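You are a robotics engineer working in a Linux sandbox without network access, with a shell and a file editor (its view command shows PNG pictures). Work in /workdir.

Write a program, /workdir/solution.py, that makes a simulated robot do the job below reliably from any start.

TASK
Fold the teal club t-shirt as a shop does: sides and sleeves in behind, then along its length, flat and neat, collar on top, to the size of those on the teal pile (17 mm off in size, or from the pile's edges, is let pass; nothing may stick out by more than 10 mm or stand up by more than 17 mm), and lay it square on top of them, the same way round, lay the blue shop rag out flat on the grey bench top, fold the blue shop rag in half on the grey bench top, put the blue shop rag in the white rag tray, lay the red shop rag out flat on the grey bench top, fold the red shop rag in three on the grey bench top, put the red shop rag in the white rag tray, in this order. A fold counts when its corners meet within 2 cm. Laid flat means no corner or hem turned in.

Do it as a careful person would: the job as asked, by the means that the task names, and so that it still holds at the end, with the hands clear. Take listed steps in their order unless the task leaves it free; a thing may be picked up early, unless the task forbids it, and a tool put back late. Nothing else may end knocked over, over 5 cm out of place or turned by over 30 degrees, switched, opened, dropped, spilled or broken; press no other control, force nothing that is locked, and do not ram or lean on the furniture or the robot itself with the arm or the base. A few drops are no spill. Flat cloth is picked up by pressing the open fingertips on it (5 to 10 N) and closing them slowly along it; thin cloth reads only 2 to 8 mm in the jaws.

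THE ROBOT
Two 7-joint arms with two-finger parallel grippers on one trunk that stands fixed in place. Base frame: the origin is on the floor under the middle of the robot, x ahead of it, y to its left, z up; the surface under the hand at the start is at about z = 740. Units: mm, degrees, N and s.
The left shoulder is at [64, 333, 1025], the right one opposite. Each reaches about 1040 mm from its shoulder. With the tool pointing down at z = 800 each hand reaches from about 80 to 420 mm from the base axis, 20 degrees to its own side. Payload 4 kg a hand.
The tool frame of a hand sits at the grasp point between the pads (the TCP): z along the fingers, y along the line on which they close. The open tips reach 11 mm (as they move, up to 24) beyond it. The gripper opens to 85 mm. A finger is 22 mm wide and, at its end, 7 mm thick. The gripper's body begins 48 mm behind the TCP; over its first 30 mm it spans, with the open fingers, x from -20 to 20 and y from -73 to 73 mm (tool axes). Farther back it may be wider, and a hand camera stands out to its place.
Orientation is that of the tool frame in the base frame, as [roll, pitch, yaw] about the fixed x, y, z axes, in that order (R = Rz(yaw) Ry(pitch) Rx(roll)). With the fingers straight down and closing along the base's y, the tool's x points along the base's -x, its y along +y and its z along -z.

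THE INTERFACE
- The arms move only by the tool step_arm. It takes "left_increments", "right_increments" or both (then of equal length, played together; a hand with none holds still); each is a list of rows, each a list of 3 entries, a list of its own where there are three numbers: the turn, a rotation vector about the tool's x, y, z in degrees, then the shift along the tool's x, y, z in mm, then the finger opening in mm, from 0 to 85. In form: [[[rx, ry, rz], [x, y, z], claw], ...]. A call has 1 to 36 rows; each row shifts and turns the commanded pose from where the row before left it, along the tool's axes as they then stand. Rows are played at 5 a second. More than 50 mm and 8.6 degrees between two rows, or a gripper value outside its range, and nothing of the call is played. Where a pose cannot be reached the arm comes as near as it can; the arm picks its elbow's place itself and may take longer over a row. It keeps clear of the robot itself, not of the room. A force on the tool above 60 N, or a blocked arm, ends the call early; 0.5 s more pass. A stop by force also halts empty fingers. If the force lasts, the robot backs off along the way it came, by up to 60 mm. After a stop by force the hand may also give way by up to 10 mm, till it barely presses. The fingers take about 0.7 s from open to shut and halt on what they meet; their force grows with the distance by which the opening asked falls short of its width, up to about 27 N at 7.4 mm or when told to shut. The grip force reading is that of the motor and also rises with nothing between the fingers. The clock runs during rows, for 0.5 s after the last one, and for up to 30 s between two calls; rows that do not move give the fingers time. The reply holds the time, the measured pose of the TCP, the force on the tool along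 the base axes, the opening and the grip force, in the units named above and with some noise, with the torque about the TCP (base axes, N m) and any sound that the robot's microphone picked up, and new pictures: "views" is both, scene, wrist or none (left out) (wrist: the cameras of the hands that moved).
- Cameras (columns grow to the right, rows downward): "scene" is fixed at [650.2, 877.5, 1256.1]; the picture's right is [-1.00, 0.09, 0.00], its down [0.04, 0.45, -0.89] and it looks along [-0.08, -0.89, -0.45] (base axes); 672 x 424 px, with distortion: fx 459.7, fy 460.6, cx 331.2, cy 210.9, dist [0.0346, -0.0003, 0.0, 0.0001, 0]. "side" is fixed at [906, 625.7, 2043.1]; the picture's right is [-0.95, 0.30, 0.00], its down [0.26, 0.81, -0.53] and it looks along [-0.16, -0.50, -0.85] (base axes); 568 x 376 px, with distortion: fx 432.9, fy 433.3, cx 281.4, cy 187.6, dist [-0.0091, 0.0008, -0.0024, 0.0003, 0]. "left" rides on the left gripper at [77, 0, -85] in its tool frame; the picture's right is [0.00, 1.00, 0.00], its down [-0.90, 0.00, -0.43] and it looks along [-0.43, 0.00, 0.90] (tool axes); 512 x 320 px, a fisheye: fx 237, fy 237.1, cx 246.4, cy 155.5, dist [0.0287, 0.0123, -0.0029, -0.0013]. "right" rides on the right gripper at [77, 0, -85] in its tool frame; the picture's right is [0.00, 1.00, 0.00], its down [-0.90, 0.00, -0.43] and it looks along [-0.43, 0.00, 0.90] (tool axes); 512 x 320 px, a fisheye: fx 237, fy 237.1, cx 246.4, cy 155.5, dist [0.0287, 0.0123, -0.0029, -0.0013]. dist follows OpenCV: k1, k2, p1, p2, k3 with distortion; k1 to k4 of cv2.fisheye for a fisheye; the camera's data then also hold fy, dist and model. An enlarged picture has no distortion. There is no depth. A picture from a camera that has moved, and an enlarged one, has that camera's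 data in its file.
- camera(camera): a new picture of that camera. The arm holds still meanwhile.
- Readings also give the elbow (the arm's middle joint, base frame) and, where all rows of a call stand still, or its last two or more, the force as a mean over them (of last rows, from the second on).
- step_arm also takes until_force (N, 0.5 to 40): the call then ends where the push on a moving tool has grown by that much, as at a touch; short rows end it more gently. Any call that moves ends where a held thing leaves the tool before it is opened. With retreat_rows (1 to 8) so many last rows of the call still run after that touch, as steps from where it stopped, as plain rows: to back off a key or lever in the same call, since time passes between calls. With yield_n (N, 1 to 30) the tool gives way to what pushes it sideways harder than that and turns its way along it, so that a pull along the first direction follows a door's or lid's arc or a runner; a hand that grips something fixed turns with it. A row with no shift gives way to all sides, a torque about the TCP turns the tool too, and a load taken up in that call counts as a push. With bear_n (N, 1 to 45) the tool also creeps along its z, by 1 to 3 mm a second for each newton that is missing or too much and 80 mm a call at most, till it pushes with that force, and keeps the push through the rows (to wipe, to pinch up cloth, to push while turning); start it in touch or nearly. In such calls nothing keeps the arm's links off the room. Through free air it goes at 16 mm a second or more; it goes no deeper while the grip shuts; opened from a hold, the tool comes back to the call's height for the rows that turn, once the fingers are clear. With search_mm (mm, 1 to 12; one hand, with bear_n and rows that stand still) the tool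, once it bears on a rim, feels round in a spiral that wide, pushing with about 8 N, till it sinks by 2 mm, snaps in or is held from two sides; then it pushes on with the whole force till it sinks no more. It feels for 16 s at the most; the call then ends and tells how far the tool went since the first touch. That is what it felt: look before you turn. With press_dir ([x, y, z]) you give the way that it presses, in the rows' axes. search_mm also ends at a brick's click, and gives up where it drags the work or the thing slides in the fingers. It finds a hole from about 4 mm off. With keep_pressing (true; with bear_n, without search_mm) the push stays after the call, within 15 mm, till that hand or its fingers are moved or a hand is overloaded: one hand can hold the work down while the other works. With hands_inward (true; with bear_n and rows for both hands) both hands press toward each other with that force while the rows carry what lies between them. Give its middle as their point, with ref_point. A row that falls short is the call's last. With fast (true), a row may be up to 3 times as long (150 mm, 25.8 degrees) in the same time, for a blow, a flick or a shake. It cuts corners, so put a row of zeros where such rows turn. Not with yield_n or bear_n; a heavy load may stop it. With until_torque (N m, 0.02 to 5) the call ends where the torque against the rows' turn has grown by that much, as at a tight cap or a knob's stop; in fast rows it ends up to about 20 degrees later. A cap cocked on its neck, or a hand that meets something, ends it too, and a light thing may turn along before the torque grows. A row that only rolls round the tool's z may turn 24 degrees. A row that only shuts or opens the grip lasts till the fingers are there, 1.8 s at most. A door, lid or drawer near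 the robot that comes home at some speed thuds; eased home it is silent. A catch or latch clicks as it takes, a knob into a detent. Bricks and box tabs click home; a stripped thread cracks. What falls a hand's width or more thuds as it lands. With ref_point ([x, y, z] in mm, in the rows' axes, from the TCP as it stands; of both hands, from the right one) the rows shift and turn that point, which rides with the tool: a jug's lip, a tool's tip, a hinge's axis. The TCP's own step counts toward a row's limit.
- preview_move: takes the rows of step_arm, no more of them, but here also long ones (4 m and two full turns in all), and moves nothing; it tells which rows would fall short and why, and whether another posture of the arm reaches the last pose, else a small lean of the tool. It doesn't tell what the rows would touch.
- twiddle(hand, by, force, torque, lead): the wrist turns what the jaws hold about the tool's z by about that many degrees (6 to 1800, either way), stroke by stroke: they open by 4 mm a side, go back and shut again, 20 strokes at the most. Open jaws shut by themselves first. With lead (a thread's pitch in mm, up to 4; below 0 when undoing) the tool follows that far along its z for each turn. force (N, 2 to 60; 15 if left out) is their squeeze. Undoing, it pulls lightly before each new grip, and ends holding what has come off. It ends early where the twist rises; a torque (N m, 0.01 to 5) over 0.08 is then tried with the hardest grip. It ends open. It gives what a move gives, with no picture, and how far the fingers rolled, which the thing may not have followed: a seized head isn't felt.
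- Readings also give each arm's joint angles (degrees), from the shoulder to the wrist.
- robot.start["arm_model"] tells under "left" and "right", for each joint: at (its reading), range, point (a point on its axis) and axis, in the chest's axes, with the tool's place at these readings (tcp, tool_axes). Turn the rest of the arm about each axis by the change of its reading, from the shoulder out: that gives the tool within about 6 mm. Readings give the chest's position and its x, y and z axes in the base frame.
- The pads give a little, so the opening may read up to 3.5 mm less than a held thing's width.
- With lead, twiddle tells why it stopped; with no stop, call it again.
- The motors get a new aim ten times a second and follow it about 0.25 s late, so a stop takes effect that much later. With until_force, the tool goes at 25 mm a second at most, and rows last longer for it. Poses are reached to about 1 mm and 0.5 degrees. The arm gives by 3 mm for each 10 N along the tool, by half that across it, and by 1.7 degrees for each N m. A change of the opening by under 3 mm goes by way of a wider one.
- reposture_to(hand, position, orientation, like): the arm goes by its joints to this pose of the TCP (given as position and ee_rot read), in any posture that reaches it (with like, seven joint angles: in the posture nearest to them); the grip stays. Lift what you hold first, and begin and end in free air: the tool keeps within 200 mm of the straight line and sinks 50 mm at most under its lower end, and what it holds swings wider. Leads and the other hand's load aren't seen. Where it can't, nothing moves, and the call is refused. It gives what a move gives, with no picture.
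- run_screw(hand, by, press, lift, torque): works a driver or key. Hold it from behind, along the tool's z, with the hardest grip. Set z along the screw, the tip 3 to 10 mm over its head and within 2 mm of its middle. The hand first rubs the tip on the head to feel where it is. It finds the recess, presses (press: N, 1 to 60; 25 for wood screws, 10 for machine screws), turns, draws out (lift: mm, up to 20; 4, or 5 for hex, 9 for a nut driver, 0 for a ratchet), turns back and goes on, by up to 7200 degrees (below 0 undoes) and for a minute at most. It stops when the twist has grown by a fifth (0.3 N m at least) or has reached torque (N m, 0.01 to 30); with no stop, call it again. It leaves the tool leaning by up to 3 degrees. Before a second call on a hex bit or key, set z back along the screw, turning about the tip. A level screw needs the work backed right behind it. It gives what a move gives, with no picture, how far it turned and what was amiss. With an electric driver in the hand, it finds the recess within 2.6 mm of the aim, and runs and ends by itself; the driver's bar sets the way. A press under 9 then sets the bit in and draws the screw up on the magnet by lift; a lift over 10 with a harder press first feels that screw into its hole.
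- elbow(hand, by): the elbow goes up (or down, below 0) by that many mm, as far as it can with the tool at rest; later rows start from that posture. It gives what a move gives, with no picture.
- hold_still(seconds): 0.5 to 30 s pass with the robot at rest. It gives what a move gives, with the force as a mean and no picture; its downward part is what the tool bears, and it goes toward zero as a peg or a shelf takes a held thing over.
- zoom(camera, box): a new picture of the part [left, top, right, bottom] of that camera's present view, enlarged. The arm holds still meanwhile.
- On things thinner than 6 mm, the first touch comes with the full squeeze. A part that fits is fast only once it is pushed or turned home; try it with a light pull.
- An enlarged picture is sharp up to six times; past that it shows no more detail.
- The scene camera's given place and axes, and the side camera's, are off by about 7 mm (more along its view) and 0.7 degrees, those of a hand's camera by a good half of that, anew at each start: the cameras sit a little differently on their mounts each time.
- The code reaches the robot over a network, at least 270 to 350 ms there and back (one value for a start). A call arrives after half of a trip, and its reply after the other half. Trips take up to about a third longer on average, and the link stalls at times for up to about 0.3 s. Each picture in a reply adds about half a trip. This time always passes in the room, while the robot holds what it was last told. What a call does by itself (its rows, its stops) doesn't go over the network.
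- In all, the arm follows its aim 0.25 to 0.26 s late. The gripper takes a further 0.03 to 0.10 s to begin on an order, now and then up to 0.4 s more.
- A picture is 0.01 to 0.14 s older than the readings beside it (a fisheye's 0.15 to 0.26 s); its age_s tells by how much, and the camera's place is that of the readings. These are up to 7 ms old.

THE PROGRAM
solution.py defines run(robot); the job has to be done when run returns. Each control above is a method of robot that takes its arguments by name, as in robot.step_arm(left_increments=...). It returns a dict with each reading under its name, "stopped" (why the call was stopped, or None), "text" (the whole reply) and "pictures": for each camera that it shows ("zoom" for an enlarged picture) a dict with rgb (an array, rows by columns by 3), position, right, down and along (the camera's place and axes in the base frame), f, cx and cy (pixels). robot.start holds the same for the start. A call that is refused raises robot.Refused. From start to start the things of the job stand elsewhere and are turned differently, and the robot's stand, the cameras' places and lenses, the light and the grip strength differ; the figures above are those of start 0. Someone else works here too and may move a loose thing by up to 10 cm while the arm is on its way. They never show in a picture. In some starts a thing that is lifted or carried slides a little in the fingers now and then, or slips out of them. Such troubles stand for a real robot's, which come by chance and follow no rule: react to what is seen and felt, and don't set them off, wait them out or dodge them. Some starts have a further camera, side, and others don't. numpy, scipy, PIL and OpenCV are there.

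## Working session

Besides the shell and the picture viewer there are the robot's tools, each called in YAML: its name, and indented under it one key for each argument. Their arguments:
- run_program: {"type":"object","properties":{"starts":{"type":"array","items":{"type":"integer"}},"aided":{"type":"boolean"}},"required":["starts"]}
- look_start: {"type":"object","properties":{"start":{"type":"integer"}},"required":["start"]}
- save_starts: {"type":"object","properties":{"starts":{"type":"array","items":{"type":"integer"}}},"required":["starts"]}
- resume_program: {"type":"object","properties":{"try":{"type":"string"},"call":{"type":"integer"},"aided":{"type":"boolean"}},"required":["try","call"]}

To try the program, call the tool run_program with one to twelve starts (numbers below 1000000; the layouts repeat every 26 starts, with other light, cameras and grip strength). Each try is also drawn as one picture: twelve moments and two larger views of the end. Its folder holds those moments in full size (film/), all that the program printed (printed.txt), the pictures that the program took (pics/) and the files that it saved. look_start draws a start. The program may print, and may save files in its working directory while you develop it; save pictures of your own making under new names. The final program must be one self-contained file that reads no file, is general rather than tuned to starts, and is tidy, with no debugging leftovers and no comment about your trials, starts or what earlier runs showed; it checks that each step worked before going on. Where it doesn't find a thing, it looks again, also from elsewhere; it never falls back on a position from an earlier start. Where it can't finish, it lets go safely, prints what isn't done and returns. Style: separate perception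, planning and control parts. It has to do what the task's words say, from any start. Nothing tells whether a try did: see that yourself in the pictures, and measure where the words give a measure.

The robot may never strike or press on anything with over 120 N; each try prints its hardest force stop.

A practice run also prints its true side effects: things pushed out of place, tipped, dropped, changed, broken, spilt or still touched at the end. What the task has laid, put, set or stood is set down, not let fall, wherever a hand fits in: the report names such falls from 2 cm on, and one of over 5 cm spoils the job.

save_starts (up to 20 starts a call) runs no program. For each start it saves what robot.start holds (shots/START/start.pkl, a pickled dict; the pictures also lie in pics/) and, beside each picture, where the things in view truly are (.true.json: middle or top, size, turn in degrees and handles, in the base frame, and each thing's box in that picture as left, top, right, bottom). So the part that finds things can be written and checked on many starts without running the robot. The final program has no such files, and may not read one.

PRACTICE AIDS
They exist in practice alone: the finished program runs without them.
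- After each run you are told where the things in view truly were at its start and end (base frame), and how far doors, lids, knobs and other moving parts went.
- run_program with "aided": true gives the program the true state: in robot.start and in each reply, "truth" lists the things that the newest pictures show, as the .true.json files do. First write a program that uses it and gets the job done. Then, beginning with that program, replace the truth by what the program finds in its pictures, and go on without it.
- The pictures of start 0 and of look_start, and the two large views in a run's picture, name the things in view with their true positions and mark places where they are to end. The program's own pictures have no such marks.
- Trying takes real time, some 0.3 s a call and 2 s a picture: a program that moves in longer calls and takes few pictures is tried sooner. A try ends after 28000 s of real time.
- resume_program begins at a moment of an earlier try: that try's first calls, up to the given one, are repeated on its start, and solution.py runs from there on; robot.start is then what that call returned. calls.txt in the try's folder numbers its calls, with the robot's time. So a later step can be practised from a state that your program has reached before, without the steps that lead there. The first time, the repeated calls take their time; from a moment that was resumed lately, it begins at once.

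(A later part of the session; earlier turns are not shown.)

```bash
cd /workdir; cat src/l_rags.py src/z_dev.py src/dev_starts.py exp/e20.py; ls exp
```

```text
def showing_hems(shape):
    """The pairs of square corners that are the two ends of one hem; the clearest first."""
    found = []
    for a, b in itertools.combinations(shape.corners(), 2):
        line, span = unit(b.tip - a.tip), length(b.tip - a.tip)
        out = left_of(line) * np.sign(left_of(line) @ a.outward)
        askew = max(abs(wrap(heading(a.outward) - heading(out - line))), abs(wrap(heading(b.outward) - heading(out + line))))
        if RAG_SIDE - 40 < span < RAG_SIDE + 16 and askew < 24 and max(a.flaw, b.flaw) < 24:
            found.append((a.flaw + b.flaw + 0.5 * askew + 0.4 * abs(span - RAG_SIDE) + 0.1 * abs(wrap(heading(out), 180)), a, b, out))
    return [entry[1:] for entry in sorted(found, key=lambda entry: entry[0])]


def corner_grip(shape, corner, out):
    """A grip near a square corner, on the side that faces out."""
    toward = min(corner.ways, key=lambda way: abs(way @ out))
    return Grip.across(shape.edge(corner.tip + V['sc'] * toward, out, 15), out, V['hw'], V['hd'], play=20)


def hem_grip(shape, corner, side, distance):
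    """A grip on one of a corner's sides."""
    way = corner.ways[side]
    out = left_of(way) * np.sign(left_of(way) @ corner.outward)
    return Grip.across(shape.edge(corner.tip + distance * way, out, 20), out, V['hw'], V['hd'], play=30)


def spread_corners(shape):
    """The bluntness, place and direction of each corner of a rag that shows at about its full size, else nothing."""
    if shape.area < 0.92 * RAG_SIDE ** 2:
        return []
    lie = shape.fit(RAG)[0]
    ways = [lie.way(point, point) for point in RAG]
    tips = [shape.tip(lie.at(point), way, 40) for point, way in zip(RAG, ways)]
    hook('flaws', round(lie.score, 3), np.linalg.norm(tips - np.roll(tips, 1, 0), axis=1), [round(float(shape.bluntness(tip)), 2) for tip in tips])
    return [(shape.bluntness(tip), tip, way) for tip, way in zip(tips, ways)] if lie.score > 0.93 else []


def lies_flat(shape, corners, leeway):
    """Whether the rag shows at its full size, with four sharp corners."""
    tips = np.array([tip for _, tip, _ in corners])
    return (shape.area > V['farea'] and np.linalg.norm(tips - np.roll(tips, 1, 0), axis=1).min() > RAG_SIDE - 18
            and max(bluntness for bluntness, _, _ in corners) < V['blunt'] + leeway)


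class RagWork:
    """Lays a rag flat, folds it and puts it in the tray."""

    HOME = np.array([530.0, 20.0])
    SPREAD = RAG - (RAG_SIDE / 2 - 20, 0)

    def __init__(self, worker, cloth, layers):
        self.worker, self.eyes, self.room = worker, worker.eyes, worker.room
        self.cloth, self.layers, self.name = cloth, layers, CLOTHS[cloth]

    def flatten(self, expected=None, done=()):
        done, ironed = list(done), False
        for count in range(V['moves']):
            shape = self.eyes.look(self.cloth, expected)
            hook('corners', shape)
            corners = spread_corners(shape)
            curled = [] if ironed else [corner[1:] for corner in corners if corner[0] > V['iron']]
            ironed = bool(curled)
            if corners and not curled and lies_flat(shape, corners, 0.04 * max(count - 7, 0)):
                hook('flat', True)
                return shape
            try:
                for tip, way in curled:
                    self.worker.iron(tip, way)
                if not curled:
                    expected, move = self.open(shape, done)
                    done.append(move)
            except Trouble as trouble:
                hook('trouble', trouble)
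                self.worker.fingers.put_down()
                expected = None
                done.append(("slip", None))
        raise Trouble(f"the {self.name} does not come to lie flat")

    def open(self, shape, done):
        """One move toward having the rag flat; done holds the moves so far: their kind and the place held."""
        worker, kinds = self.worker, [move[0] for move in done]
        stuck = kinds[-1:] == ["hem"] and shape.area < 45000 or kinds[-3:] == ["hem"] * 3 and shape.area < 66000
        for a, b, out in [] if stuck else showing_hems(shape)[:2]:
            with contextlib.suppress(NoWay):
                hook('kind', 'hem', V['var'])
                return worker.lay_out(self.cloth, shape, [corner_grip(shape, c, out) for c in (a, b)], self.SPREAD, self.HOME, out, unroll=True), ("hem", None)
        sides = [(corner, side) for corner in shape.corners() if corner.flaw < 14 for side in (0, 1)]
        sides.sort(key=lambda entry: 3 * entry[0].flaw - entry[0].runs[entry[1]])
        for corner, side in sides[:3] if shape.area > 45000 and (shape.area > 66000 or kinds[-2:] != ["part"] * 2) else []:
            if corner.runs[side] > 146 + V['sc']:
                far = hem_grip(shape, corner, side, min(corner.runs[side] - 16, 264 - V['sc']))
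                with contextlib.suppress(NoWay):
                    hook('kind', 'part', V['var'])
                    return worker.lay_out(self.cloth, shape, [corner_grip(shape, corner, far.outward), far], self.SPREAD, self.HOME, far.outward, unroll=True), ("part", None)
        for corner, side in sides[:4] if kinds[-1:] != ["slant"] else []:
            tip = farthest_tips(shape, corner.tip, 1)[0]
            if corner.runs[side] > 80 and length(tip - corner.tip) > 300:
                grips = [hem_grip(shape, corner, side, min(corner.runs[side] - 20, V['offd'])), tip_grip(shape, tip)]
                with contextlib.suppress(NoWay):
                    hook('kind', 'slant', corner.runs[side])
                    return worker.lay_out(self.cloth, shape, grips, np.array([(15.0, 170), (15, -170), (-90, -200), (-230, 0), (-90, 200)]), self.HOME), ("slant", None)
        held = done[-1][1] if kinds[-1:] == ["draw"] else None
        tips = farthest_tips(shape, shape.centre if held is None else held)
        if held is None:
            tips = [corner.tip for corner in shape.corners() if corner.flaw < 10 and min(corner.runs) < 180] + tips
        hook('kind', 'draw')
        return self.draw(shape, [tip_grip(shape, tip) for tip in tips] + top_grips(self.room, shape.middle))

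    def draw(self, shape, grips):
        expected, place = self.worker.draw_out(self.cloth, shape, grips, 370, self.HOME, (90, 270, 75, 105, 255, 285, 60, 120, 240, 300))
        return expected, ("draw", place)

    def unfold(self, shape, box):
        """Lays the folded rag out again by its top layer."""
        spots = [box.at(32 - box.size[0] / 2, across) for across in (105, -105)]
        if shape.inside(np.array(spots)).min() > 15:
            grips = [Grip(spot, -box.axis, 40, 30, play=25, floor=self.room.floor_at(spot)) for spot in spots]
            with contextlib.suppress(NoWay):
                hook('kind', 'unfold')
                return self.worker.lay_out(self.cloth, shape, grips, self.SPREAD, self.HOME, unroll=True), ("unfold", None)
        return self.draw(shape, top_grips(self.room, shape.middle))

    def ways_to_fold(self, shape):
        space = self.room.space(self.cloth)
        for hint in V['hints']:
            box = shape.box(hint)
            sides = left_of(box.axis), -left_of(box.axis)
            along = box.size[0] * (0.5 - 1 / self.layers)
            spots = [shape.edge(box.at(along, 0) + side * box.size[1] / 2, side, 25) - V['rin'] * side for side in sides]
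            if self.layers == 2:
                grips = [Grip(spot, box.axis, V['rw'], V['rw'] / 2, play=10) for spot in spots]
                stops = halving_stops(grips, -box.axis, RAG_SIDE / 2 - grips[0].spare)
            else:
                grips = [Grip(spot, box.axis, V['rw'], V['rw'] / 2, play=10, slide=V['zslide']) for spot in spots]
                run = box.size[0] * 2 / 3 - V['zb'] - (1 - V['zslide']) * grips[0].spare
                stops = fold_stops(grips, [spot - run * box.axis for spot in spots], BENCH + V['zf'], V['flean'])
            if space(stops[-1].places - 30 * box.axis).min() > 5:
                yield Move(grips, stops, -box.axis, V['wipe'], result=-box.axis)

    def fold(self, shape):
        """Folds the flat rag; gives its shape and its box, whose axis points to the fold that was held."""
        way = self.worker.move(f"fold the {self.name}", self.ways_to_fold(shape))
        shape = self.eyes.look(self.cloth, z=BENCH + 5)
        box = shape.box(way)
        hook('box', box)
        return shape, box

    def ways_to_tray(self, shape, box, tray):
        how, sign = V['how'], -1 if V['how'] == 'far' else 1
        box = Box(box.centre, sign * box.axis, box.size)
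        floor = TRAY_FLOOR + V['rfloor'] * (self.layers == 3)
        for across, back in ((V['cs'], V['back']), (68, V['back']), (V['cs'], V['back'] + 12), (68, V['back'] + 12)):
            for way in sorted((left_of(tray.axis), -left_of(tray.axis)), key=lambda way: -way @ box.axis):
                goal = Box(tray.centre - back * way, way, box.size)
                result = Box(goal.centre, sign * way, box.size)
                if how == 'ends':
                    outs = left_of(box.axis), -left_of(box.axis)
                    grips = [Grip.across(shape.edge(box.centre + out * box.size[1] / 2, out, 25), out, V['cw'], V['cd'], play=10, dip=V['dip'], slide=1) for out in outs]
                    yield Move(grips, level_stops(grips, box, goal, floor), [left_of(way), -left_of(way)], V['cforth'], result=result, opening=22)
                elif how == 'straddle':
                    grips = [Grip(box.at(0, side * across), box.axis, 85, 0, play=0, least=0.6) for side in (1, -1)]
                    yield Move(grips, level_stops(grips, box, goal, floor), way, 0, result=result, opening=85)
                else:
                    grips = [Grip.across(shape.edge(box.at(box.size[0] / 2, side * across), box.axis, 25), box.axis, V['cw'], V['cd'], play=15,
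                                         dip=V['dip'], slide=V['cslide']) for side in (1, -1)]
                    yield Move(grips, transfer_stops(grips, box, goal, floor), way, V['cforth'], V['cunroll'], result, opening=30)

    def put_away(self, shape, box):
        goal = self.worker.move(f"put the {self.name} in the tray", self.ways_to_tray(shape, box, self.eyes.tray()))
        shape = self.eyes.look(self.cloth, goal.outline(), z=TRAY_FLOOR + 4)
        box = shape.box(goal.axis)
        hook('box', box)
        return shape, box


import pickle,traceback,os
np.set_printoptions(precision=1,suppress=True,linewidth=170)
V=dict(n=6,press=7,flean=30,tlean=25,tlow=4,wipe=20,taut=1.5,slack=14,drag1=140,drag2=70,drag3=8,U=165,snap=False,film=False,
 arc=((0.15, 0.42, 0), (0.5, 0.8, 0), (0.78, 0.66, 0.5), (0.94, 0.33, 1), (1.0, 0.0, 1)),moves=14,hints=((1,0),(-1,0),(0,1),(0,-1)),rin=13,rw=42,rlean=30,rdrag=25,rlow=4,zb=0,zf=4,zslide=1,cw=36,cd=24,cs=85,back=8,cforth=2,cunroll=True,
 farea=71000,blunt=1.5,rfloor=5,uback=10,uforth=12,kpress=5,sc=14,hw=44,hd=34,offd=120,var='',dip=3,cslide=1,how='near',iron=1.28,ipress=4,idip=0,plow=6,
 cuff=136,hemd=415,bulge=3,taper=3,sfloor=2,sw=36,sd=28,swipe=20,sslide=0,sleast=1.85,sopen=20,srise=1,slean=30,hemw=66,L=230,hbulge=6,hfloor=8,mw=40,md=32,mwipe=20,mslide=0,W=185,W2=185,first=12,pw=44,pd=34,ps=62,pslide=0,pdip=0,pback=8,pfloor=6,pwipe=30,
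 sflat=0.95,lw=37,ld=29,ew=40,dw=38,clear=False,pat1=False)
NAMES=dict(teal='teal club t-shirt',blue='blue shop rag',red='red shop rag')
LOG=open('log.txt','w');D=dict(n=0,k=0)
def log(*a): print(*a,file=LOG,flush=True)
class Spy:
    def __init__(s,r): s.r=r;s.start=r.start;s.Refused=r.Refused;s.n=0;s.t=0;s.truth={}
    def __getattr__(s,name):
        def f(**k):
            t=time.time();rep=getattr(s.r,name)(**k);s.n+=1;s.t=rep.get('t') or s.t
            for th in rep.get('truth') or []: s.truth[th['name']+('_top' if 'top' in th else '')]=th
            hs=[h for h in HANDS if h+'_increments' in k or k.get('hand')==h]
            odd=[l[:150] for l in rep['text'].split('\n') if ':' not in l[:24] and 'allow a turn' not in l and name not in('camera','zoom')]
            log('  #%d'%s.n,name,len(k.get(hs[0]+'_increments',[])) if hs else k.get('camera'),{a:b for a,b in k.items() if a in('bear_n','until_force','fast')} or '','t',rep.get('t') or '',*['%s %s F%s w%s q%s'%(h[0],np.round(rep[h+'_position']).astype(int),np.array(rep[h+'_force']),rep[h+'_width'],np.round(rep[h+'_joint angles'][:3]).astype(int)) for h in hs if h+'_position' in rep],*odd)
            return rep
        return f
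def shown(s):
    c=s.colours;g=c[...,0]-(c[...,1]+c[...,2])/3+4.9
    return np.ascontiguousarray((np.clip(np.exp(np.stack([g+c[...,2],g,g+c[...,1]],-1))-3,0,255)*(s.merit>0)[...,None]).astype(np.uint8))
DG=Grid((200,-450),(900,650),1.25)
def poly(P,col=(0,255,255),closed=True): cv2.polylines(D['im'],[(DG.index(np.array(P))[:,::-1]*8).astype(np.int32)],closed,col,1,cv2.LINE_AA,3)
def text(t,row=0): cv2.putText(D['im'],t,(8,60+26*row),0,0.8,(255,255,255),2)
def save(): cv2.imwrite('o%02d.jpg'%D['n'],D['im'],[cv2.IMWRITE_JPEG_QUALITY,92])
def SCENE(J):
    if 'scene' not in D: D['scene']=J.body.robot.camera(camera='scene')['pictures']['scene']
    return D['scene']
def survey(J,key=None):
    f='/workdir/out/survey_%s.pkl'%key
    if key and os.path.exists(f):
        d=pickle.load(open(f,'rb'));E=J.eyes;E.mounts,E.colours=d['m'],d['c'];E.sample=E.view('left',d['p']);R=J.room;R.left,R.right=d['lr'];R.pile,R.tray=Box(*d['pile']),Box(*d['tray']);return
    J.eyes.survey();R=J.room
    if key: pickle.dump(dict(m=J.eyes.mounts,c=J.eyes.colours,p=J.body.picture('left'),lr=(R.left,R.right),pile=(R.pile.centre,R.pile.axis,R.pile.size),tray=(R.tray.centre,R.tray.axis,R.tray.size)),open(f,'wb'))
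def hook(kind,*a):
    J=D['J'];R=D['R']
    if kind=='look':
        cloth,shape,views=a;D['n']+=1;D['im']=shown(Sight(DG,shape.sight.z,views));t=R.truth.get(NAMES[cloth])
        log('LOOK',D['n'],cloth,'t',R.t,'area %.0f'%shape.area,'views',len(views),*([t['own_corners'],t.get('neck'),'open',t['lies_open'],'top',t['top_z']] if t else []))
        if cloth=='teal' and shape.sight.z>780: log('PILE',[v for k,v in R.truth.items() if 'folded' in k])
        if t: text('top %d open %.2f'%(t['top_z']-740,t['lies_open']),1)
        for b in (J.room.pile,J.room.tray): poly(b.outline(),(200,200,200))
        s=shape.sight;pickle.dump(dict(cloth=cloth,corner=s.grid.corner,z=s.z,colours=cv2.imencode('.jpg',shown(s),[cv2.IMWRITE_JPEG_QUALITY,96])[1],mask=np.packbits(shape.mask),shape=s.grid.shape,truth=t),open('s%02d.pkl'%D['n'],'wb'))
        save()
    elif kind=='fit':
        shape,lie,flat,creased=a;log('FIT flat %.3f creased %.3f'%(flat.score,creased.score),shape.printed)
        text('%.2f %.2f'%(flat.score,creased.score))
        if lie.score>0.8:
            P=lie.spread(lie.pattern);poly(P)
            if lie.creased: poly(lie.mirror(P),(255,0,255))
        save()
    elif kind=='corners':
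        for c in a[0].corners():
            poly([c.tip+c.ways[0]*c.runs[0],c.tip,c.tip+c.ways[1]*c.runs[1]],closed=False)
        log('CORNERS',*['%s %.0f %s'%(c.tip.round(),c.flaw,np.round(c.runs)) for c in a[0].corners()]);save()
    elif kind=='box':
        log('BOX',a[0].centre,'%.1f'%heading(a[0].axis),a[0].size,*a[1:]);poly(a[0].outline());text('%d x %d'%tuple(a[0].size));save()
    elif kind=='plan':
        name,grips,holds,stops=a
        log('PLAN',name,'#%d'%R.n,*['%s %s %s -> %s %s'%(h.hand[0],h.grip.edge.round(),h.pinch[3:].round(),stops[-1].places[h.index].round(),h.pose(stops[-1])[3:].round()) for h in holds]);text(name,2)
        P=np.array([(*h.grip.edge,740) for h in holds]+[(*stops[-1].places[h.index],740) for h in holds]);D['focus']=np.vstack([P+(50,0,0),P-(50,0,0),P+(0,0,140)])
        for h in holds:
            t=h.pinch[:3]+tool_axes(h.pinch)@fingertips(h.grip.opening);c=direction(h.pinch[3]+90);col=(0,255,0) if h.hand=='left' else (0,120,255)
            for sg in(1,-1): poly(Box(t[:2]+sg*c*(h.grip.opening/2+3.5),c,(7,22)).outline(),col)
            poly([s.places[h.index] for s in stops[-3:]],col,False)
        save()
    elif callable(V.get(kind)): V[kind](*a)
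    elif kind=='strip': pass
    elif kind in('hover','pinched','laid','released','film'):
        if kind in('pinched','laid'): log(kind.upper(),*[J.body.width(h.hand) for h in a[0]])
        if V['film'] and kind!='hover':
            P=D['focus'];c=SCENE(J);q=(P-c['position'])@np.array([c['right'],c['down'],c['along']]).T;px=q[:,:2]/q[:,2:]*c['f']+(c['cx'],c['cy'])
            lo,hi=np.clip(px.min(0),0,(600,380)),np.clip(px.max(0),30,(671,423));im=J.body.robot.zoom(camera='scene',box=[int(v) for v in(*lo,*hi)])['pictures']['zoom']['rgb'][...,::-1]
            im=cv2.resize(im,(480,int(480*im.shape[0]/im.shape[1])),interpolation=cv2.INTER_AREA);cv2.putText(im,'%d %s'%(D['n'],kind),(2,30),0,0.5,(0,255,255));D['f']=D.get('f',0)+1;cv2.imwrite('f%02d.jpg'%D['f'],im)
        if V['snap'] and kind!='hover':
            h=a[0][0].hand;p=J.body.picture(h);D['k']+=1;im=p['rgb'][90:290,146:346,::-1].copy();cv2.putText(im,'%d %s'%(D['n'],kind),(2,12),0,0.4,(0,255,255));cv2.imwrite('w%02d.jpg'%D['k'],im)
    else: log(kind.upper(),*a)
def closeup(place,label,half=45,z=BENCH+3):
    J=D['J'];hand='left' if place[1]>0 else 'right';arm=J.body.arms[hand];yaw=J.body.pose(hand)[3]
    pose=arm.posed((*place,z+75),yaw);pose[:2]-=(tool_axes(pose)@(45,0,0))[:2]
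    if length(J.body.pose(hand)[:3]-pose[:3])<130: J.body.go({hand:[pose]},openings={hand:85})
    else: J.body.travel({hand:pose},{hand:85})
    g=Grid.around([place],half,half/150);v=J.eyes.closer(hand,J.eyes.sample.from_pose(J.body.pose(hand)),Box(place,(1,0),(2*half,2*half)).outline(),z)
    im=np.clip(v.top(g,z)[0][...,::-1]*1.3,0,255).astype(np.uint8).copy();cv2.putText(im,label,(2,30),0,0.5,(0,255,255));D['k']+=1;cv2.imwrite('w%02d.jpg'%D['k'],im)
def run(robot):
    D['start']=STARTS.get(tuple(int(v) for v in robot.start['pictures'].get('scene',{'position':[0,0]})['position'][:2]))
    D['R']=Spy(robot);log('KEYS',list(robot.start),os.getcwd(),time.time())
    if 'arm_model' not in robot.start or 'left_position' not in robot.start:
        r=robot.hold_still(seconds=0.5);D['R'].start={'chest position':[0.1,-0.1,1024.8],**robot.start,**r,'arm_model':MODEL};D['t0']=r['t']
    D['J']=Worker(D['R'])
    try: main(D['J'],D['start'])
    except Exception: log(traceback.format_exc());print(traceback.format_exc()[-200:])
STARTS={(650, 877): 0, (368, 1019): 1, (719, 995): 2, (594, 866): 3, (836, 913): 4, (213, 876): 5, (208, 975): 6, (867, 913): 7, (447, 957): 8, (177, 936): 9, (176, 955): 10, (202, 929): 11, (178, 833): 12, (740, 1307): 13, (849, 968): 14, (179, 947): 15, (169, 953): 16, (917, 1321): 17, (745, 1362): 18, (475, 999): 19, (899, 794): 20, (208, 984): 21, (224, 900): 22, (727, 995): 23, (889, 908): 24, (410, 1022): 25}
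MODEL={'left': {'at': [50.53, 36.9, 9.95, 54.94, -5.95, 88.58, 137.61], 'range': [[-175.0, 175.0], [-126.0, 126.0], [-175.0, 175.0], [2.0, 145.0], [-175.0, 175.0], [-117.0, 117.0], [-175.0, 175.0]], 'point': [[60.0, 330.0, -128.4], [64.1, 333.4, 0.0], [149.4, 240.0, 168.2], [225.4, 137.8, 335.8], [375.0, -7.4, 330.0], [453.0, -78.9, 327.4], [452.9, -79.0, 159.9]], 'axis': [[0.0, 0.0, -1.0], [0.7719, 0.6357, 0.0], [0.3817, -0.4634, 0.7997], [0.6725, 0.7328, 0.1037], [0.7383, -0.6741, -0.0247], [0.6743, 0.7385, 0.0], [0.0001, 0.0, -1.0]], 'slides': [False, False, False, False, False, False, False], 'tcp': [452.9, -79.0, 17.9], 'tool_axes': [[-1.0, 0.0001, -0.0001], [0.0001, 1.0, 0.0], [0.0001, 0.0, -1.0]]}, 'right': {'at': [-0.1, 10.07, 33.86, 104.03, -6.04, 67.68, -144.15], 'range': [[-175.0, 175.0], [-126.0, 126.0], [-175.0, 175.0], [2.0, 145.0], [-175.0, 175.0], [-117.0, 117.0], [-175.0, 175.0]], 'point': [[60.0, -330.0, -128.4], [60.0, -335.4, 0.0], [96.8, -341.8, 207.1], [137.1, -336.6, 413.7], [296.9, -444.2, 333.9], [376.4, -501.5, 293.7], [376.5, -501.4, 126.2]], 'axis': [[0.0, 0.0, 1.0], [0.0018, 1.0, 0.0], [-0.1748, 0.0003, -0.9846], [0.55, 0.8295, -0.0974], [-0.7499, 0.5418, 0.3796], [0.5857, 0.8106, 0.0], [-0.0001, 0.0001, 1.0]], 'slides': [False, False, False, False, False, False, False], 'tcp': [376.5, -501.4, -15.8], 'tool_axes': [[-1.0, 0.0, -0.0001], [0.0, 1.0, -0.0001], [0.0001, -0.0001, -1.0]]}}
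def main(J,start):
    J.eyes.survey();R=D['R']
    k=[0,1,2,3,5,7,8,9,11,14,15,19].index(start) if start is not None else 0
    V.update(clear=k%2==1,dw=(38,36,38)[k%3])
    SIDES=[dict(sfloor=2,swipe=20),dict(sfloor=8,swipe=22,srise=4),dict(sfloor=6,swipe=0,sopen=30),dict(sfloor=5,swipe=10,sopen=34,sw=34,sd=24,sslide=1,slean=40)]
    HEMS=[dict(hfloor=8,mwipe=20,mslide=0),dict(hfloor=14,mwipe=24,mslide=1),dict(hfloor=12,mwipe=8,mslide=1,mw=44,md=34)]
    PILES=[dict(pw=44,pd=34,pslide=0,pdip=0,tlean=25,pfloor=6,pwipe=30),dict(pw=42,pd=28,pslide=1,pdip=4,tlean=25,pfloor=8,pwipe=15),dict(pw=42,pd=28,pslide=1,pdip=4,tlean=0,pfloor=6,pwipe=25),dict(pw=46,pd=34,pslide=1,pdip=4,tlean=35,pfloor=10,pwipe=0)]
    S=ShirtWork(J);S.clear_pile();base=dict(V);exp,done=None,[]
    for i in range(4):
        V.update(base);a,b,c=(k+i*2+i//2)%4,(k+i)%3,(k//3+i)%4
        V.update(SIDES[a]);V.update(HEMS[b]);V.update(PILES[c]);V['pat1']=(k//4+i)%2==0
        log('VAR side%d hem%d pile%d pat%d clear%d dw%d'%(a,b,c,V['pat1'],V['clear'],V['dw']))
        try:
            shape,lie=S.flatten(exp,done)
            shape,box=S.fold(shape,lie);shape=S.put_away(shape,box);P=J.room.pile
            J.pat([P.at(*p) for p in((-92,-62),(-92,62),(-62,62),(-62,-62),(0,-40),(0,0),(0,40),(60,60),(60,0),(60,-60))],PILE_TOP+3)
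            shape=S.look_at_pile()
            if R.t>440: return
            hook('kind','off');exp,m=S.draw(shape,top_grips(J.room,P.at(55,-45)));done=[m]
        except Trouble as e:
            log('TROUBLE',e);J.fingers.put_down();exp,done=None,[]
            if R.t>440: return
e1.py
e10.py
e11.py
e12.py
e13.py
e14.py
e15.py
e16.py
e17.py
e18.py
e19.py
e2.py
e20.py
e3.py
e4.py
e5.py
e6.py
e7.py
e8.py
e9.py
rg.py
t1.py
t2.py
t3.py
t4.py
```

```bash
cd /workdir; cat src/f_fit.py src/e_see.py
```

```text
# ======================================================================================
# Perception: how a cloth lies
# ======================================================================================
# A pattern is a cloth's outline when it lies flat. The shirt's points are (down from
# the collar, across from the middle); a rag's are measured from its middle.

SHIRT_HALF = [(14, 0), (11, 28), (0, 51), (9, 60), (45, 138), (110, 249), (189, 194), (163, 153), (178, 158), (431, 157)]
SHIRT = np.array(SHIRT_HALF + [(down, -across) for down, across in SHIRT_HALF[:0:-1]], float)
SHIRT_LENGTH = SHIRT[:, 0].max()
RAG_SIDE = 272.0
RAG = RAG_SIDE / 2 * np.array([(1, 1), (1, -1), (-1, -1), (-1, 1)], float)


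def rotated(points, degrees):
    axis = direction(degrees)
    return np.asarray(points, float) @ np.array([axis, left_of(axis)])


class Lie:
    """A pattern on the bench; with a crease (bearing, offset), what lies beyond that line is folded over."""

    def __init__(self, pattern, x, y, angle, *crease):
        self.pattern, self.origin, self.angle = pattern, np.array([x, y], float), angle
        self.normal, self.offset = (direction(crease[0]), crease[1]) if crease else (np.zeros(2), 1e4)
        self.creased = bool(crease)
        self.score = 0.0

    def spread(self, points):
        return self.origin + rotated(points, self.angle)

    def beyond(self, places):
        return (places - self.origin) @ self.normal - self.offset

    def mirror(self, places):
        return places - 2 * self.beyond(places)[..., None] * self.normal

    def over(self, point):
        return self.beyond(self.spread(point)) > 0

    def at(self, point):
        place = self.spread(point)
        return self.mirror(place) if self.over(point) else place

    def way(self, point, vector):
        """The direction on the bench that a direction of the pattern takes at a point."""
        return unit(self.at(np.add(point, unit(vector))) - self.at(point))

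    def clearance(self, point):
        """How far a point keeps from the other layer."""
        if not self.creased:
            return 1e3
        twin = self.mirror(self.spread(point))
        return -cv2.pointPolygonTest(self.spread(self.pattern).astype(np.float32), tuple(twin), True)

    def shadow(self, grid):
        outline = self.spread(self.pattern)
        if not self.creased:
            return grid.fill(outline)
        kept = Box(self.origin + self.normal * (self.offset - 400), self.normal, (800, 1600))
        return (grid.fill(outline) | grid.fill(self.mirror(outline))) & grid.fill(kept.outline())


class Corner:
    """A square corner of an outline: its tip, the ways that its two sides take, and how far these run straight."""

    def __init__(self, tip, ways, runs, flaw):
        self.tip, self.ways, self.runs, self.flaw = tip, ways, runs, flaw
        self.outward = -unit(ways[0] + ways[1])


class Shape:
    """A cloth's outline as seen from above."""

    def __init__(self, sight, mask):
        self.sight, self.grid, self.mask = sight, sight.grid, mask
        self.points = self.grid.points(mask)
        self.centre = self.points.mean(0)
        self.area = sight.area(mask)
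        self.printed = sight.area(mask & sight.tint("pink")) > 150
        depth = ndimage.distance_transform_edt(mask) - ndimage.distance_transform_edt(~mask)
        self.depth = (depth - 0.5 * np.sign(depth)) * self.grid.cell
        self.middle = self.grid.place(np.unravel_index(depth.argmax(), depth.shape))
        cells = max(cv2.findContours(mask.astype(np.uint8), cv2.RETR_EXTERNAL, cv2.CHAIN_APPROX_NONE)[0], key=len)
        rim = self.grid.place(cells[:, 0, ::-1])
        way = np.concatenate([[0], np.cumsum(np.linalg.norm(np.diff(rim, axis=0), axis=1))])
        self.rim = np.stack([np.interp(np.arange(0, way[-1], 2.0), way, rim[:, i]) for i in range(2)], -1)

    def inside(self, places):
        """How far places lie within the outline."""
        return self.grid.read(self.depth, np.reshape(places, (-1, 2))).reshape(np.shape(places)[:-1])

    def outward(self, place, radius=30.0):
        near = self.points[np.linalg.norm(self.points - place, axis=1) < radius]
        return unit(place - near.mean(0)) if len(near) else unit(place - self.centre)

    def tip(self, place, outward, radius):
        """The point near a place that stands out farthest in a direction."""
        gaps = np.linalg.norm(self.rim - place, axis=1)
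        near = self.rim[gaps <= max(radius, gaps.min())]
        return near[(near @ outward).argmax()]

    def edge(self, place, outward, reach):
        """Where the outline crosses a line through a place."""
        line = place + np.arange(reach, -reach, -1.0)[:, None] * outward
        within = np.flatnonzero(self.inside(line) > 0)
        return line[within[0]] if len(within) else self.tip(place, outward, 0)

    def bluntness(self, tip):
        """How much cloth lies round a tip, against what lies round a square corner."""
        return np.count_nonzero(np.linalg.norm(self.points - tip, axis=1) < 26) * self.grid.cell ** 2 / (math.pi * 26 ** 2 / 4)

    def side(self, index, sense):
        """The line that the outline follows from one of its points on, how far it strays from it, and how far it runs."""
        ahead = self.rim[(index + sense * np.arange(5, 150)) % len(self.rim)]
        middle = ahead[:22].mean(0)
        way = np.linalg.svd(ahead[:22] - middle)[2][0]
        way *= np.sign(way @ (ahead[21] - ahead[0]))
        count = 12
        while count < len(ahead) - 1 and np.abs((ahead[:count] - ahead[0]) @ left_of(unit(ahead[count] - ahead[0]))).max() < 6:
            count += 1
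        return middle, way, np.abs((ahead[:22] - middle) @ left_of(way)).max(), length(ahead[count - 5] - self.rim[index])

    def corners(self):
        """The outline's square corners."""
        before, after = np.roll(self.rim, 20, 0), np.roll(self.rim, -20, 0)
        middles = (before + after) / 2
        height = np.linalg.norm(self.rim - middles, axis=1) * (self.inside(middles) > 0)
        found = []
        for i in np.flatnonzero((height == ndimage.maximum_filter1d(height, 31, mode="wrap")) & (height > 16)):
            points, ways, strays, runs = zip(self.side(i, 1), self.side(i, -1))
            askew = abs(abs(wrap(heading(ways[0]) - heading(ways[1]))) - 90)
            if askew < 22:
                meeting = points[0] + ways[0] * np.linalg.solve(np.array(ways).T, points[1] - points[0])[0]
                missing = max(-self.inside(meeting) - 3, 0)
                if missing < 9 and max(strays) < 5:
                    tip = self.tip(meeting, -unit(ways[0] + ways[1]), 15)
                    found.append(Corner(tip, ways, runs, askew + 2 * missing + 3 * max(strays)))
        return found

    def box(self, hint):
        """The rectangle along which most of the outline runs, with the axis that lies nearest to hint."""
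        box = Box.around(self.rim, hint)
        for _ in range(2):
            shares, sides, slopes = np.linspace(-0.35, 0.35, 15), [], []
            for quarter in range(4):
                out = direction(heading(box.axis) + 90 * quarter)
                half, along = box.size[quarter % 2] / 2, shares * box.size[1 - quarter % 2]
                reach = [(self.edge(box.centre + half * out + s * left_of(out), out, 45) - box.centre) @ out for s in along]
                sides.append(np.median(reach))
                slopes.append(np.polyfit(along, reach, 1)[0])
            turn = -math.degrees(np.average(slopes, weights=box.size[[1, 0, 1, 0]] ** 2))
            box = Box(box.at((sides[0] - sides[2]) / 2, (sides[1] - sides[3]) / 2), rotated(box.axis, turn),
                      (sides[0] + sides[2], sides[1] + sides[3]))
        return box

    def straight_sides(self):
        """Bearings and places of the longest straight sides of the convex hull."""
        hull = cv2.approxPolyDP(cv2.convexHull(self.rim.astype(np.float32)), 9, True)[:, 0].astype(float)
        sides = sorted(zip(hull, np.roll(hull, 1, 0)), key=lambda side: -length(side[0] - side[1]))[:4]
        normals = [left_of(unit(a - b)) for a, b in sides]
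        return [(heading(n * np.sign(n @ (a - self.centre))), (a + b) / 2) for n, (a, b) in zip(normals, sides)]

    def refit(self, pattern, *guesses, count=1):
        """The lie that covers this outline best, found from the best few of these guesses."""
        grid = Grid.around(self.rim, 60, 3.0)
        mask = self.inside(grid.places()) > 0

        def misfit(values):
            shadow = Lie(pattern, *values).shadow(grid)
            return -np.count_nonzero(shadow & mask) / np.count_nonzero(shadow | mask)

        tries = []
        for guess in sorted(guesses, key=misfit)[:count]:
            steps = np.diag([10.0, 10.0, 4.0, 4.0, 10.0][:len(guess)])
            tries.append(minimize(misfit, guess, method="Nelder-Mead", options={
                "initial_simplex": np.vstack([guess, guess + steps]), "xatol": 0.4, "fatol": 1e-3}))
        best = min(tries, key=lambda result: result.fun)
        lie = Lie(pattern, *best.x)
        lie.score = -best.fun
        return lie

    def fit(self, pattern):
        """The pattern laid flat and the pattern with one crease that cover this outline best."""
        angles = range(0, 90 if pattern is RAG else 360, 8)
        stamp = Grid.around([(0, 0)], np.linalg.norm(pattern, axis=1).max() + 8, 8.0)
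        stamps = [stamp.fill(rotated(pattern, angle)).astype(np.float32) for angle in angles]
        middle = np.argwhere(stamps[0]).mean(0)
        flat = [np.array([*(self.centre - rotated(stamp.place(middle), angle)), angle]) for angle in angles]
        creased = []
        wide = Grid.around(self.centre, 600, 8.0)
        for bearing, place in self.straight_sides():
            normal = direction(bearing)
            places = wide.places()
            places -= 2 * np.maximum((places - place) @ normal, 0)[..., None] * normal
            unfolded = (self.inside(places) > 0).astype(np.float32)
            for angle, shape in zip(angles, stamps):
                cover = cv2.filter2D(unfolded, -1, shape, borderType=cv2.BORDER_CONSTANT)
                origin = wide.place(np.unravel_index(cover.argmax(), cover.shape))
                creased.append(np.array([*origin, angle, bearing, (place - origin) @ normal]))
        return self.refit(pattern, *flat, count=3), self.refit(pattern, *creased, count=8)


# ======================================================================================
# Perception: things on the bench
# ======================================================================================

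class Box:
    """A rectangle on the bench: its middle, the way its length points, its length and width."""

    def __init__(self, centre, axis, size):
        self.centre, self.axis, self.size = np.array(centre, float), unit(axis), np.array(size, float)

    @classmethod
    def around(cls, points, hint):
        """The least rectangle round the points, with the axis that lies nearest to hint."""
        centre, size, angle = cv2.minAreaRect(np.asarray(points, np.float32))
        quarters = round(wrap(heading(hint) - angle) / 90)
        return cls(centre, direction(angle + 90 * quarters), size[::-1] if quarters % 2 else size)

    def at(self, along, across):
        return self.centre + along * self.axis + across * left_of(self.axis)

    def local(self, places):
        return (np.asarray(places) - self.centre) @ np.array([self.axis, left_of(self.axis)]).T

    def outline(self, margin=0.0):
        half = self.size / 2 + margin
        return np.array([self.at(*(half * signs)) for signs in ((1, 1), (1, -1), (-1, -1), (-1, 1))])

    def reaching(self, points):
        """This box with the end that its axis points to moved out to the farthest of these points."""
        more = self.local(points)[:, 0].max() - self.size[0] / 2
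        return Box(self.at(more / 2, 0), self.axis, self.size + (more, 0))

    def distance(self, places):
        return np.linalg.norm(np.maximum(np.abs(self.local(places)) - self.size / 2, 0), axis=-1)


class Sight:
    """Pictures merged into one top view of colours, measured against the bench's colour."""

    def __init__(self, grid, z, views):
        self.grid, self.z = grid, z
        self.colours = np.zeros(grid.shape + (3,), np.float32)
        self.merit = np.zeros(grid.shape)
        self.slant = np.zeros(grid.shape + (2,))
        for view in views:
            self.add(view)

    def add(self, view):
        image, seen = view.top(self.grid, self.z)
        colours = log_colours(image, 1.0 / self.grid.cell + 0.2) - (0, *view.bench_colour)
        bare = seen & (np.abs(colours[..., 1:]) < 0.05).all(-1)
        colours[..., 0] -= np.median(colours[..., 0][bare]) if bare.any() else 4.7
        height = view.place[2] - self.z
        slant = (view.place[:2] - self.grid.places()) / height
        merit = seen * view.focal[0] / height / (1 + (slant ** 2).sum(-1))
        better = merit > self.merit
        self.colours[better], self.merit[better], self.slant[better] = colours[better], merit[better], slant[better]

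    def taken_by(self, box, top):
        """Where the pictures show a box of this height."""
        places = self.grid.places()
        return (box.distance(places) < 14) | (box.distance(places + self.slant * (top - self.z)) < 6)

    def tint(self, name):
        bright, red, blue = np.moveaxis(self.colours, -1, 0)
        return (self.merit > 0) & {
            "teal": (red < -0.22) & (blue < -0.6 * red) & (blue > -0.2),
            "blue": (blue > 0.2) & (red < 0) & (blue > -0.9 * red),
            "red": (red > 0.42) & (blue > -0.2) & (blue < 0.04),
            "pink": (red > 0.13) & (red < 0.65) & (blue > 0.035) & (blue < 0.2),
            "bench": (np.abs(red) < 0.045) & (np.abs(blue) < 0.1)}[name]

    def cloths(self, colour, least, without=False):
        """The patches of this colour, with their prints, of at least so many square mm; largest first."""
        mask = self.tint(colour)
        if colour == "teal":
            near = ndimage.distance_transform_edt(~mask) * self.grid.cell < 22
            printed = self.tint("pink") | ((self.colours[..., 0] > 0.4) & ndimage.binary_erosion(
                near, iterations=round(22 / self.grid.cell)))
            mask |= near & printed
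        mask = ndimage.binary_opening(ndimage.binary_closing(mask) & ~np.asarray(without))
        labels, count = ndimage.label(mask)
        found = [ndimage.binary_fill_holes(labels == 1 + i) for i, size in enumerate(np.bincount(labels.ravel())[1:])
                 if size * self.grid.cell ** 2 > least / 2]
        return sorted((m for m in found if self.area(m) > least), key=self.area, reverse=True)

    def area(self, mask):
        return mask.sum() * self.grid.cell ** 2

    def cut_off(self, mask):
        """The places at which a patch runs out of what was seen."""
        unseen = ndimage.binary_dilation(self.merit == 0, iterations=3, border_value=1)
        return self.grid.points(mask & unseen)


def bench_colour(view):
    image, seen = view.top(Grid((250, -400), (750, 400), 4.0), BENCH)
    tints = log_colours(image)[seen][:, 1:]
    usual = np.median(tints, axis=0)
    return np.median(tints[(np.abs(tints - usual) < 0.08).all(-1)], axis=0)


def bench_end(sight, side):
    """The first edge, going out to one side, that runs straight along the whole bench."""
    grid = sight.grid
    places = grid.places()
    things = sight.tint("teal") | sight.tint("blue") | sight.tint("red") | (sight.merit == 0)
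    band = (places[..., 0] > 220) & ~ndimage.binary_dilation(things, iterations=6)
    steps = ndimage.gaussian_filter(sight.colours, (2, 1, 0), (0, 1, 0)) * (1, 4, 4)
    columns = np.flatnonzero((band.sum(0) * grid.cell > 150) & (side * places[0, :, 1] > 400))[::-side]
    strength = np.array([length(np.median(steps[band[:, c], c], axis=0)) for c in columns])
    first = np.flatnonzero(strength > 0.35 * strength.max())[0]
    return places[0, columns[first + strength[first:first + 3].argmax()], 1]


def find_pile(sight, near=None):
    """The top shirt of the pile, its axis pointing to the collar; None if it isn't in view."""
    pink = sight.tint("pink")
    best, found = 0.0, None
    for mask in sight.cloths("teal", 20000):
        points, flower = sight.grid.points(mask), sight.grid.points(mask & pink)
        if sight.area(mask & pink) < 1200:
            continue
        box = Box.around(points, points.mean(0) - flower.mean(0))
        filled = sight.area(mask) / box.size.prod()
        if filled > best and (near is None or length(box.centre - near) < 160):
            best, found = filled, box
    return found


def find_tray(sight, wall):
    """The tray's rim, in a top view at the rim's height; wall is where that view leaves the bench."""
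    grid = sight.grid
    bright, red, _ = np.moveaxis(sight.colours, -1, 0)
    places = grid.places()
    known = (sight.merit > 0) & (places[..., 0] > 200) & (places[..., 1] > wall)
    known &= ~ndimage.binary_dilation(sight.tint("red") | sight.tint("blue") | sight.tint("teal"), iterations=3)
    white = known * (np.clip(red / 0.08, 0, 1) + np.clip(bright / 0.3, 0, 1) - 0.9).astype(np.float32)
    slopes = [known * ndimage.gaussian_filter(bright, 1.5 / grid.cell, order) / grid.cell for order in ((1, 0), (0, 1))]
    stamp = Grid((-210, -210), (210, 210), grid.cell)
    tries = []
    for angle in range(0, 180, 4):
        shape = stamp.fill(Box((0, 0), direction(angle), TRAY_SIZE).outline()).astype(np.float32)
        score = cv2.filter2D(white, -1, shape / shape.sum(), borderType=cv2.BORDER_CONSTANT)
        tries.append((score.max(), *grid.place(np.unravel_index(score.argmax(), score.shape)), angle))
    score, *rough = max(tries)
    if score < 0.1:
        return None

    def edge(guess):
        box = Box(guess[:2], direction(guess[2]), TRAY_SIZE)
        corners, total = box.outline(), 0.0
        for a, b in zip(corners, np.roll(corners, 1, 0)):
            along, out = np.linspace(a, b, 40), unit((a + b) / 2 - box.centre)
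            total += np.clip(out[0] * grid.read(slopes[0], along) + out[1] * grid.read(slopes[1], along),
                             -0.02, 0.05).mean()
        return total

    for steps in ((4, 4, 1.5), (1, 1, 0.4)):
        rough = max((rough + np.multiply(k, steps) for k in itertools.product(range(-3, 4), repeat=3)), key=edge)
    return Box(rough[:2], direction(rough[2]), TRAY_SIZE)
```

```bash
cd /workdir; cat tools/t_rag.py; ls runs | sed 's/_.*//' | sort | uniq -c | tr '\n' ' '; python3 tools/t_rag.py 022 2>&1 | head -80
```

```text
import sys,glob,re;sys.path.insert(0,'tools');from load import load;load(globals());from shape import stored
np.set_printoptions(precision=0,suppress=True,linewidth=200)
for f in [g for a in sys.argv[1:] for g in sorted(glob.glob(f'runs/{a}*/log.txt'))]:
    last='';var=''
    for l in open(f):
        if l.startswith('VAR'): var=l[4:].strip()
        if l.startswith('PLAN'): last=l.split('#')[0][5:]
        if l.startswith('LOOK') and re.match('(fold|put) the (blue|red)',last):
            n=int(l.split()[1]);sh,d=stored(globals(),f.replace('log.txt','s%02d.pkl'%n));t=d['truth']
            b=Box.around(sh.rim,(1,0));b=sh.box(b.axis if b.size[0]<b.size[1] else left_of(b.axis));L=b.local(sh.rim)
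            w=[sum((sh.edge(b.at(g*b.size[0]/2,y),g*b.axis,45)-b.centre)@b.axis*g for g in(1,-1)) for y in(-120,-60,0,60,120)]
            bl=[sh.bluntness(sh.tip(p,unit(b.axis*np.sign(b.local(p)[0])+left_of(b.axis)*np.sign(b.local(p)[1])),40)) for p in b.outline()]
            out=max((np.abs(L)-b.size/2).max(0));gap=-sh.inside(b.outline()).min()
            C=b.local(np.array(t['own_corners'])[:,:2]) if t else np.zeros((4,2))
            if 'blue' in last: D=np.sort([length(C[i]-C[j]) for i in range(4) for j in range(i)])[:2]
            else: D=np.sort(np.linalg.norm(np.abs(C)-b.size/2,axis=1))[2:]
            print(f[5:-8].replace('_start',':')+':%d'%n,last[:3],last.split()[2][:1],var[:16],'box',b.size,'ext',np.ptp(L,axis=0),'w',np.array(w),'out %.0f gap %.0f'%(out,gap),'blunt %.2f'%max(bl),'a %.1f'%(sh.area/1000),'| true',D,'top',t and t['top_z']-740);last=''
      1 003       1 004       3 005       8 006       4 007      12 008      12 009       4 010      12 011       1 012       1 013       1 014       1 015       1 016       1 017       1 018      12 019      12 020      12 021      12 022      12 023 022:0:18 fol b blue var=V1 zb=0 box [138. 274.] ext [141. 280.] w [135. 137. 138. 138. 135.] out 4 gap 7 blunt 1.40 a 38.1 | true [ 6. 29.] top 28.0
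022:0:19 put b blue var=V1 zb=0 box [136. 279.] ext [139. 284.] w [133. 136. 134. 135. 131.] out 4 gap 12 blunt 1.31 a 37.5 | true [14. 18.] top 26.0
022:1:20 fol b blue var=V2 zb=0 box [135. 278.] ext [139. 283.] w [135. 136. 135. 135. 136.] out 3 gap 4 blunt 1.25 a 38.2 | true [ 8. 35.] top 15.0
022:1:21 put b blue var=V2 zb=0 box [125. 275.] ext [142. 278.] w [117. 132. 130. 121. 128.] out 9 gap 7 blunt 1.17 a 34.5 | true [ 6. 47.] top 32.0
022:1:26 fol r red var=V4 zb=-1 box [ 87. 288.] ext [ 96. 293.] w [85. 87. 86. 87. 89.] out 7 gap 12 blunt 1.30 a 24.8 | true [24. 25.] top 21.0
022:1:27 put r red var=V4 zb=-1 box [118. 300.] ext [177. 330.] w [ 69.  76. 125. 157. 108.] out 38 gap 35 blunt 1.88 a 32.5 | true [75. 87.] top 37.0
022:14:16 fol b blue var=V2 zb=0 box [136. 278.] ext [138. 282.] w [131. 135. 137. 136. 135.] out 3 gap 6 blunt 1.25 a 37.8 | true [ 8. 10.] top 15.0
022:14:17 put b blue var=V2 zb=0 box [135. 269.] ext [148. 275.] w [123. 128. 134. 138. 137.] out 10 gap 18 blunt 1.52 a 35.6 | true [12. 28.] top 32.0
022:14:22 fol r red var=V4 zb=-1 box [ 88. 279.] ext [ 96. 283.] w [87. 88. 88. 91. 94.] out 6 gap 8 blunt 1.44 a 25.0 | true [8. 9.] top 31.0
022:14:23 put r red var=V4 zb=-1 box [171. 246.] ext [216. 274.] w [172. 196. 174. 142. 107.] out 25 gap 49 blunt 1.87 a 38.1 | true [47. 78.] top 53.0
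022:15:21 fol b blue var=V3 zb=0 box [135. 273.] ext [140. 275.] w [136. 136. 135. 135. 131.] out 3 gap 11 blunt 1.45 a 37.1 | true [ 2. 30.] top 25.0
022:15:22 put b blue var=V3 zb=0 box [126. 272.] ext [133. 275.] w [131. 130. 126. 118. 120.] out 4 gap 7 blunt 1.40 a 34.3 | true [5. 7.] top 32.0
022:2:22 fol b blue var=V3 zb=0 box [165. 272.] ext [183. 294.] w [146. 158. 167. 166. 178.] out 21 gap 20 blunt 1.48 a 45.8 | true [ 96. 100.] top 24.0
022:3:17 fol b blue var=V4 zb=0 box [137. 275.] ext [140. 279.] w [138. 137. 137. 136. 135.] out 3 gap 7 blunt 1.32 a 37.9 | true [2. 4.] top 12.0
022:3:18 put b blue var=V4 zb=0 box [135. 274.] ext [140. 280.] w [137. 134. 136. 132. 121.] out 5 gap 13 blunt 1.38 a 36.6 | true [ 2. 22.] top 23.0
022:5:16 fol b blue var=V1 zb=0 box [137. 270.] ext [141. 278.] w [129. 140. 139. 130. 125.] out 5 gap 11 blunt 1.31 a 36.3 | true [27. 28.] top 29.0
022:5:17 put b blue var=V1 zb=0 box [133. 272.] ext [140. 280.] w [136. 136. 133. 133. 132.] out 5 gap 4 blunt 1.24 a 37.1 | true [ 1. 20.] top 22.0
022:7:19 fol b blue var=V2 zb=0 box [143. 273.] ext [154. 277.] w [138. 151. 144. 138. 140.] out 8 gap 15 blunt 1.76 a 39.3 | true [ 26. 107.] top 27.0
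022:7:20 put b blue var=V2 zb=0 box [141. 270.] ext [151. 274.] w [144. 145. 143. 137. 133.] out 6 gap 11 blunt 1.67 a 38.0 | true [15. 80.] top 30.0
022:7:25 fol r red var=V4 zb=-1 box [ 99. 273.] ext [106. 279.] w [ 98.  99.  98.  98. 102.] out 4 gap 2 blunt 1.20 a 27.6 | true [36. 38.] top 24.0
022:8:18 fol b blue var=V3 zb=0 box [136. 274.] ext [140. 279.] w [137. 134. 137. 138. 138.] out 3 gap 2 blunt 1.18 a 38.1 | true [1. 5.] top 8.0
022:8:19 put b blue var=V3 zb=0 box [135. 274.] ext [139. 279.] w [136. 135. 135. 137. 137.] out 3 gap 3 blunt 1.36 a 37.7 | true [4. 7.] top 18.0
022:8:26 fol r red var=V1 zb=0  box [ 85. 277.] ext [ 95. 285.] w [86. 87. 86. 84. 92.] out 9 gap 2 blunt 1.38 a 24.3 | true [ 6. 13.] top 25.0
022:8:27 put r red var=V1 zb=0  box [ 84. 277.] ext [102. 287.] w [96. 94. 84. 76. 89.] out 10 gap 6 blunt 1.36 a 24.3 | true [15. 15.] top 34.0
```

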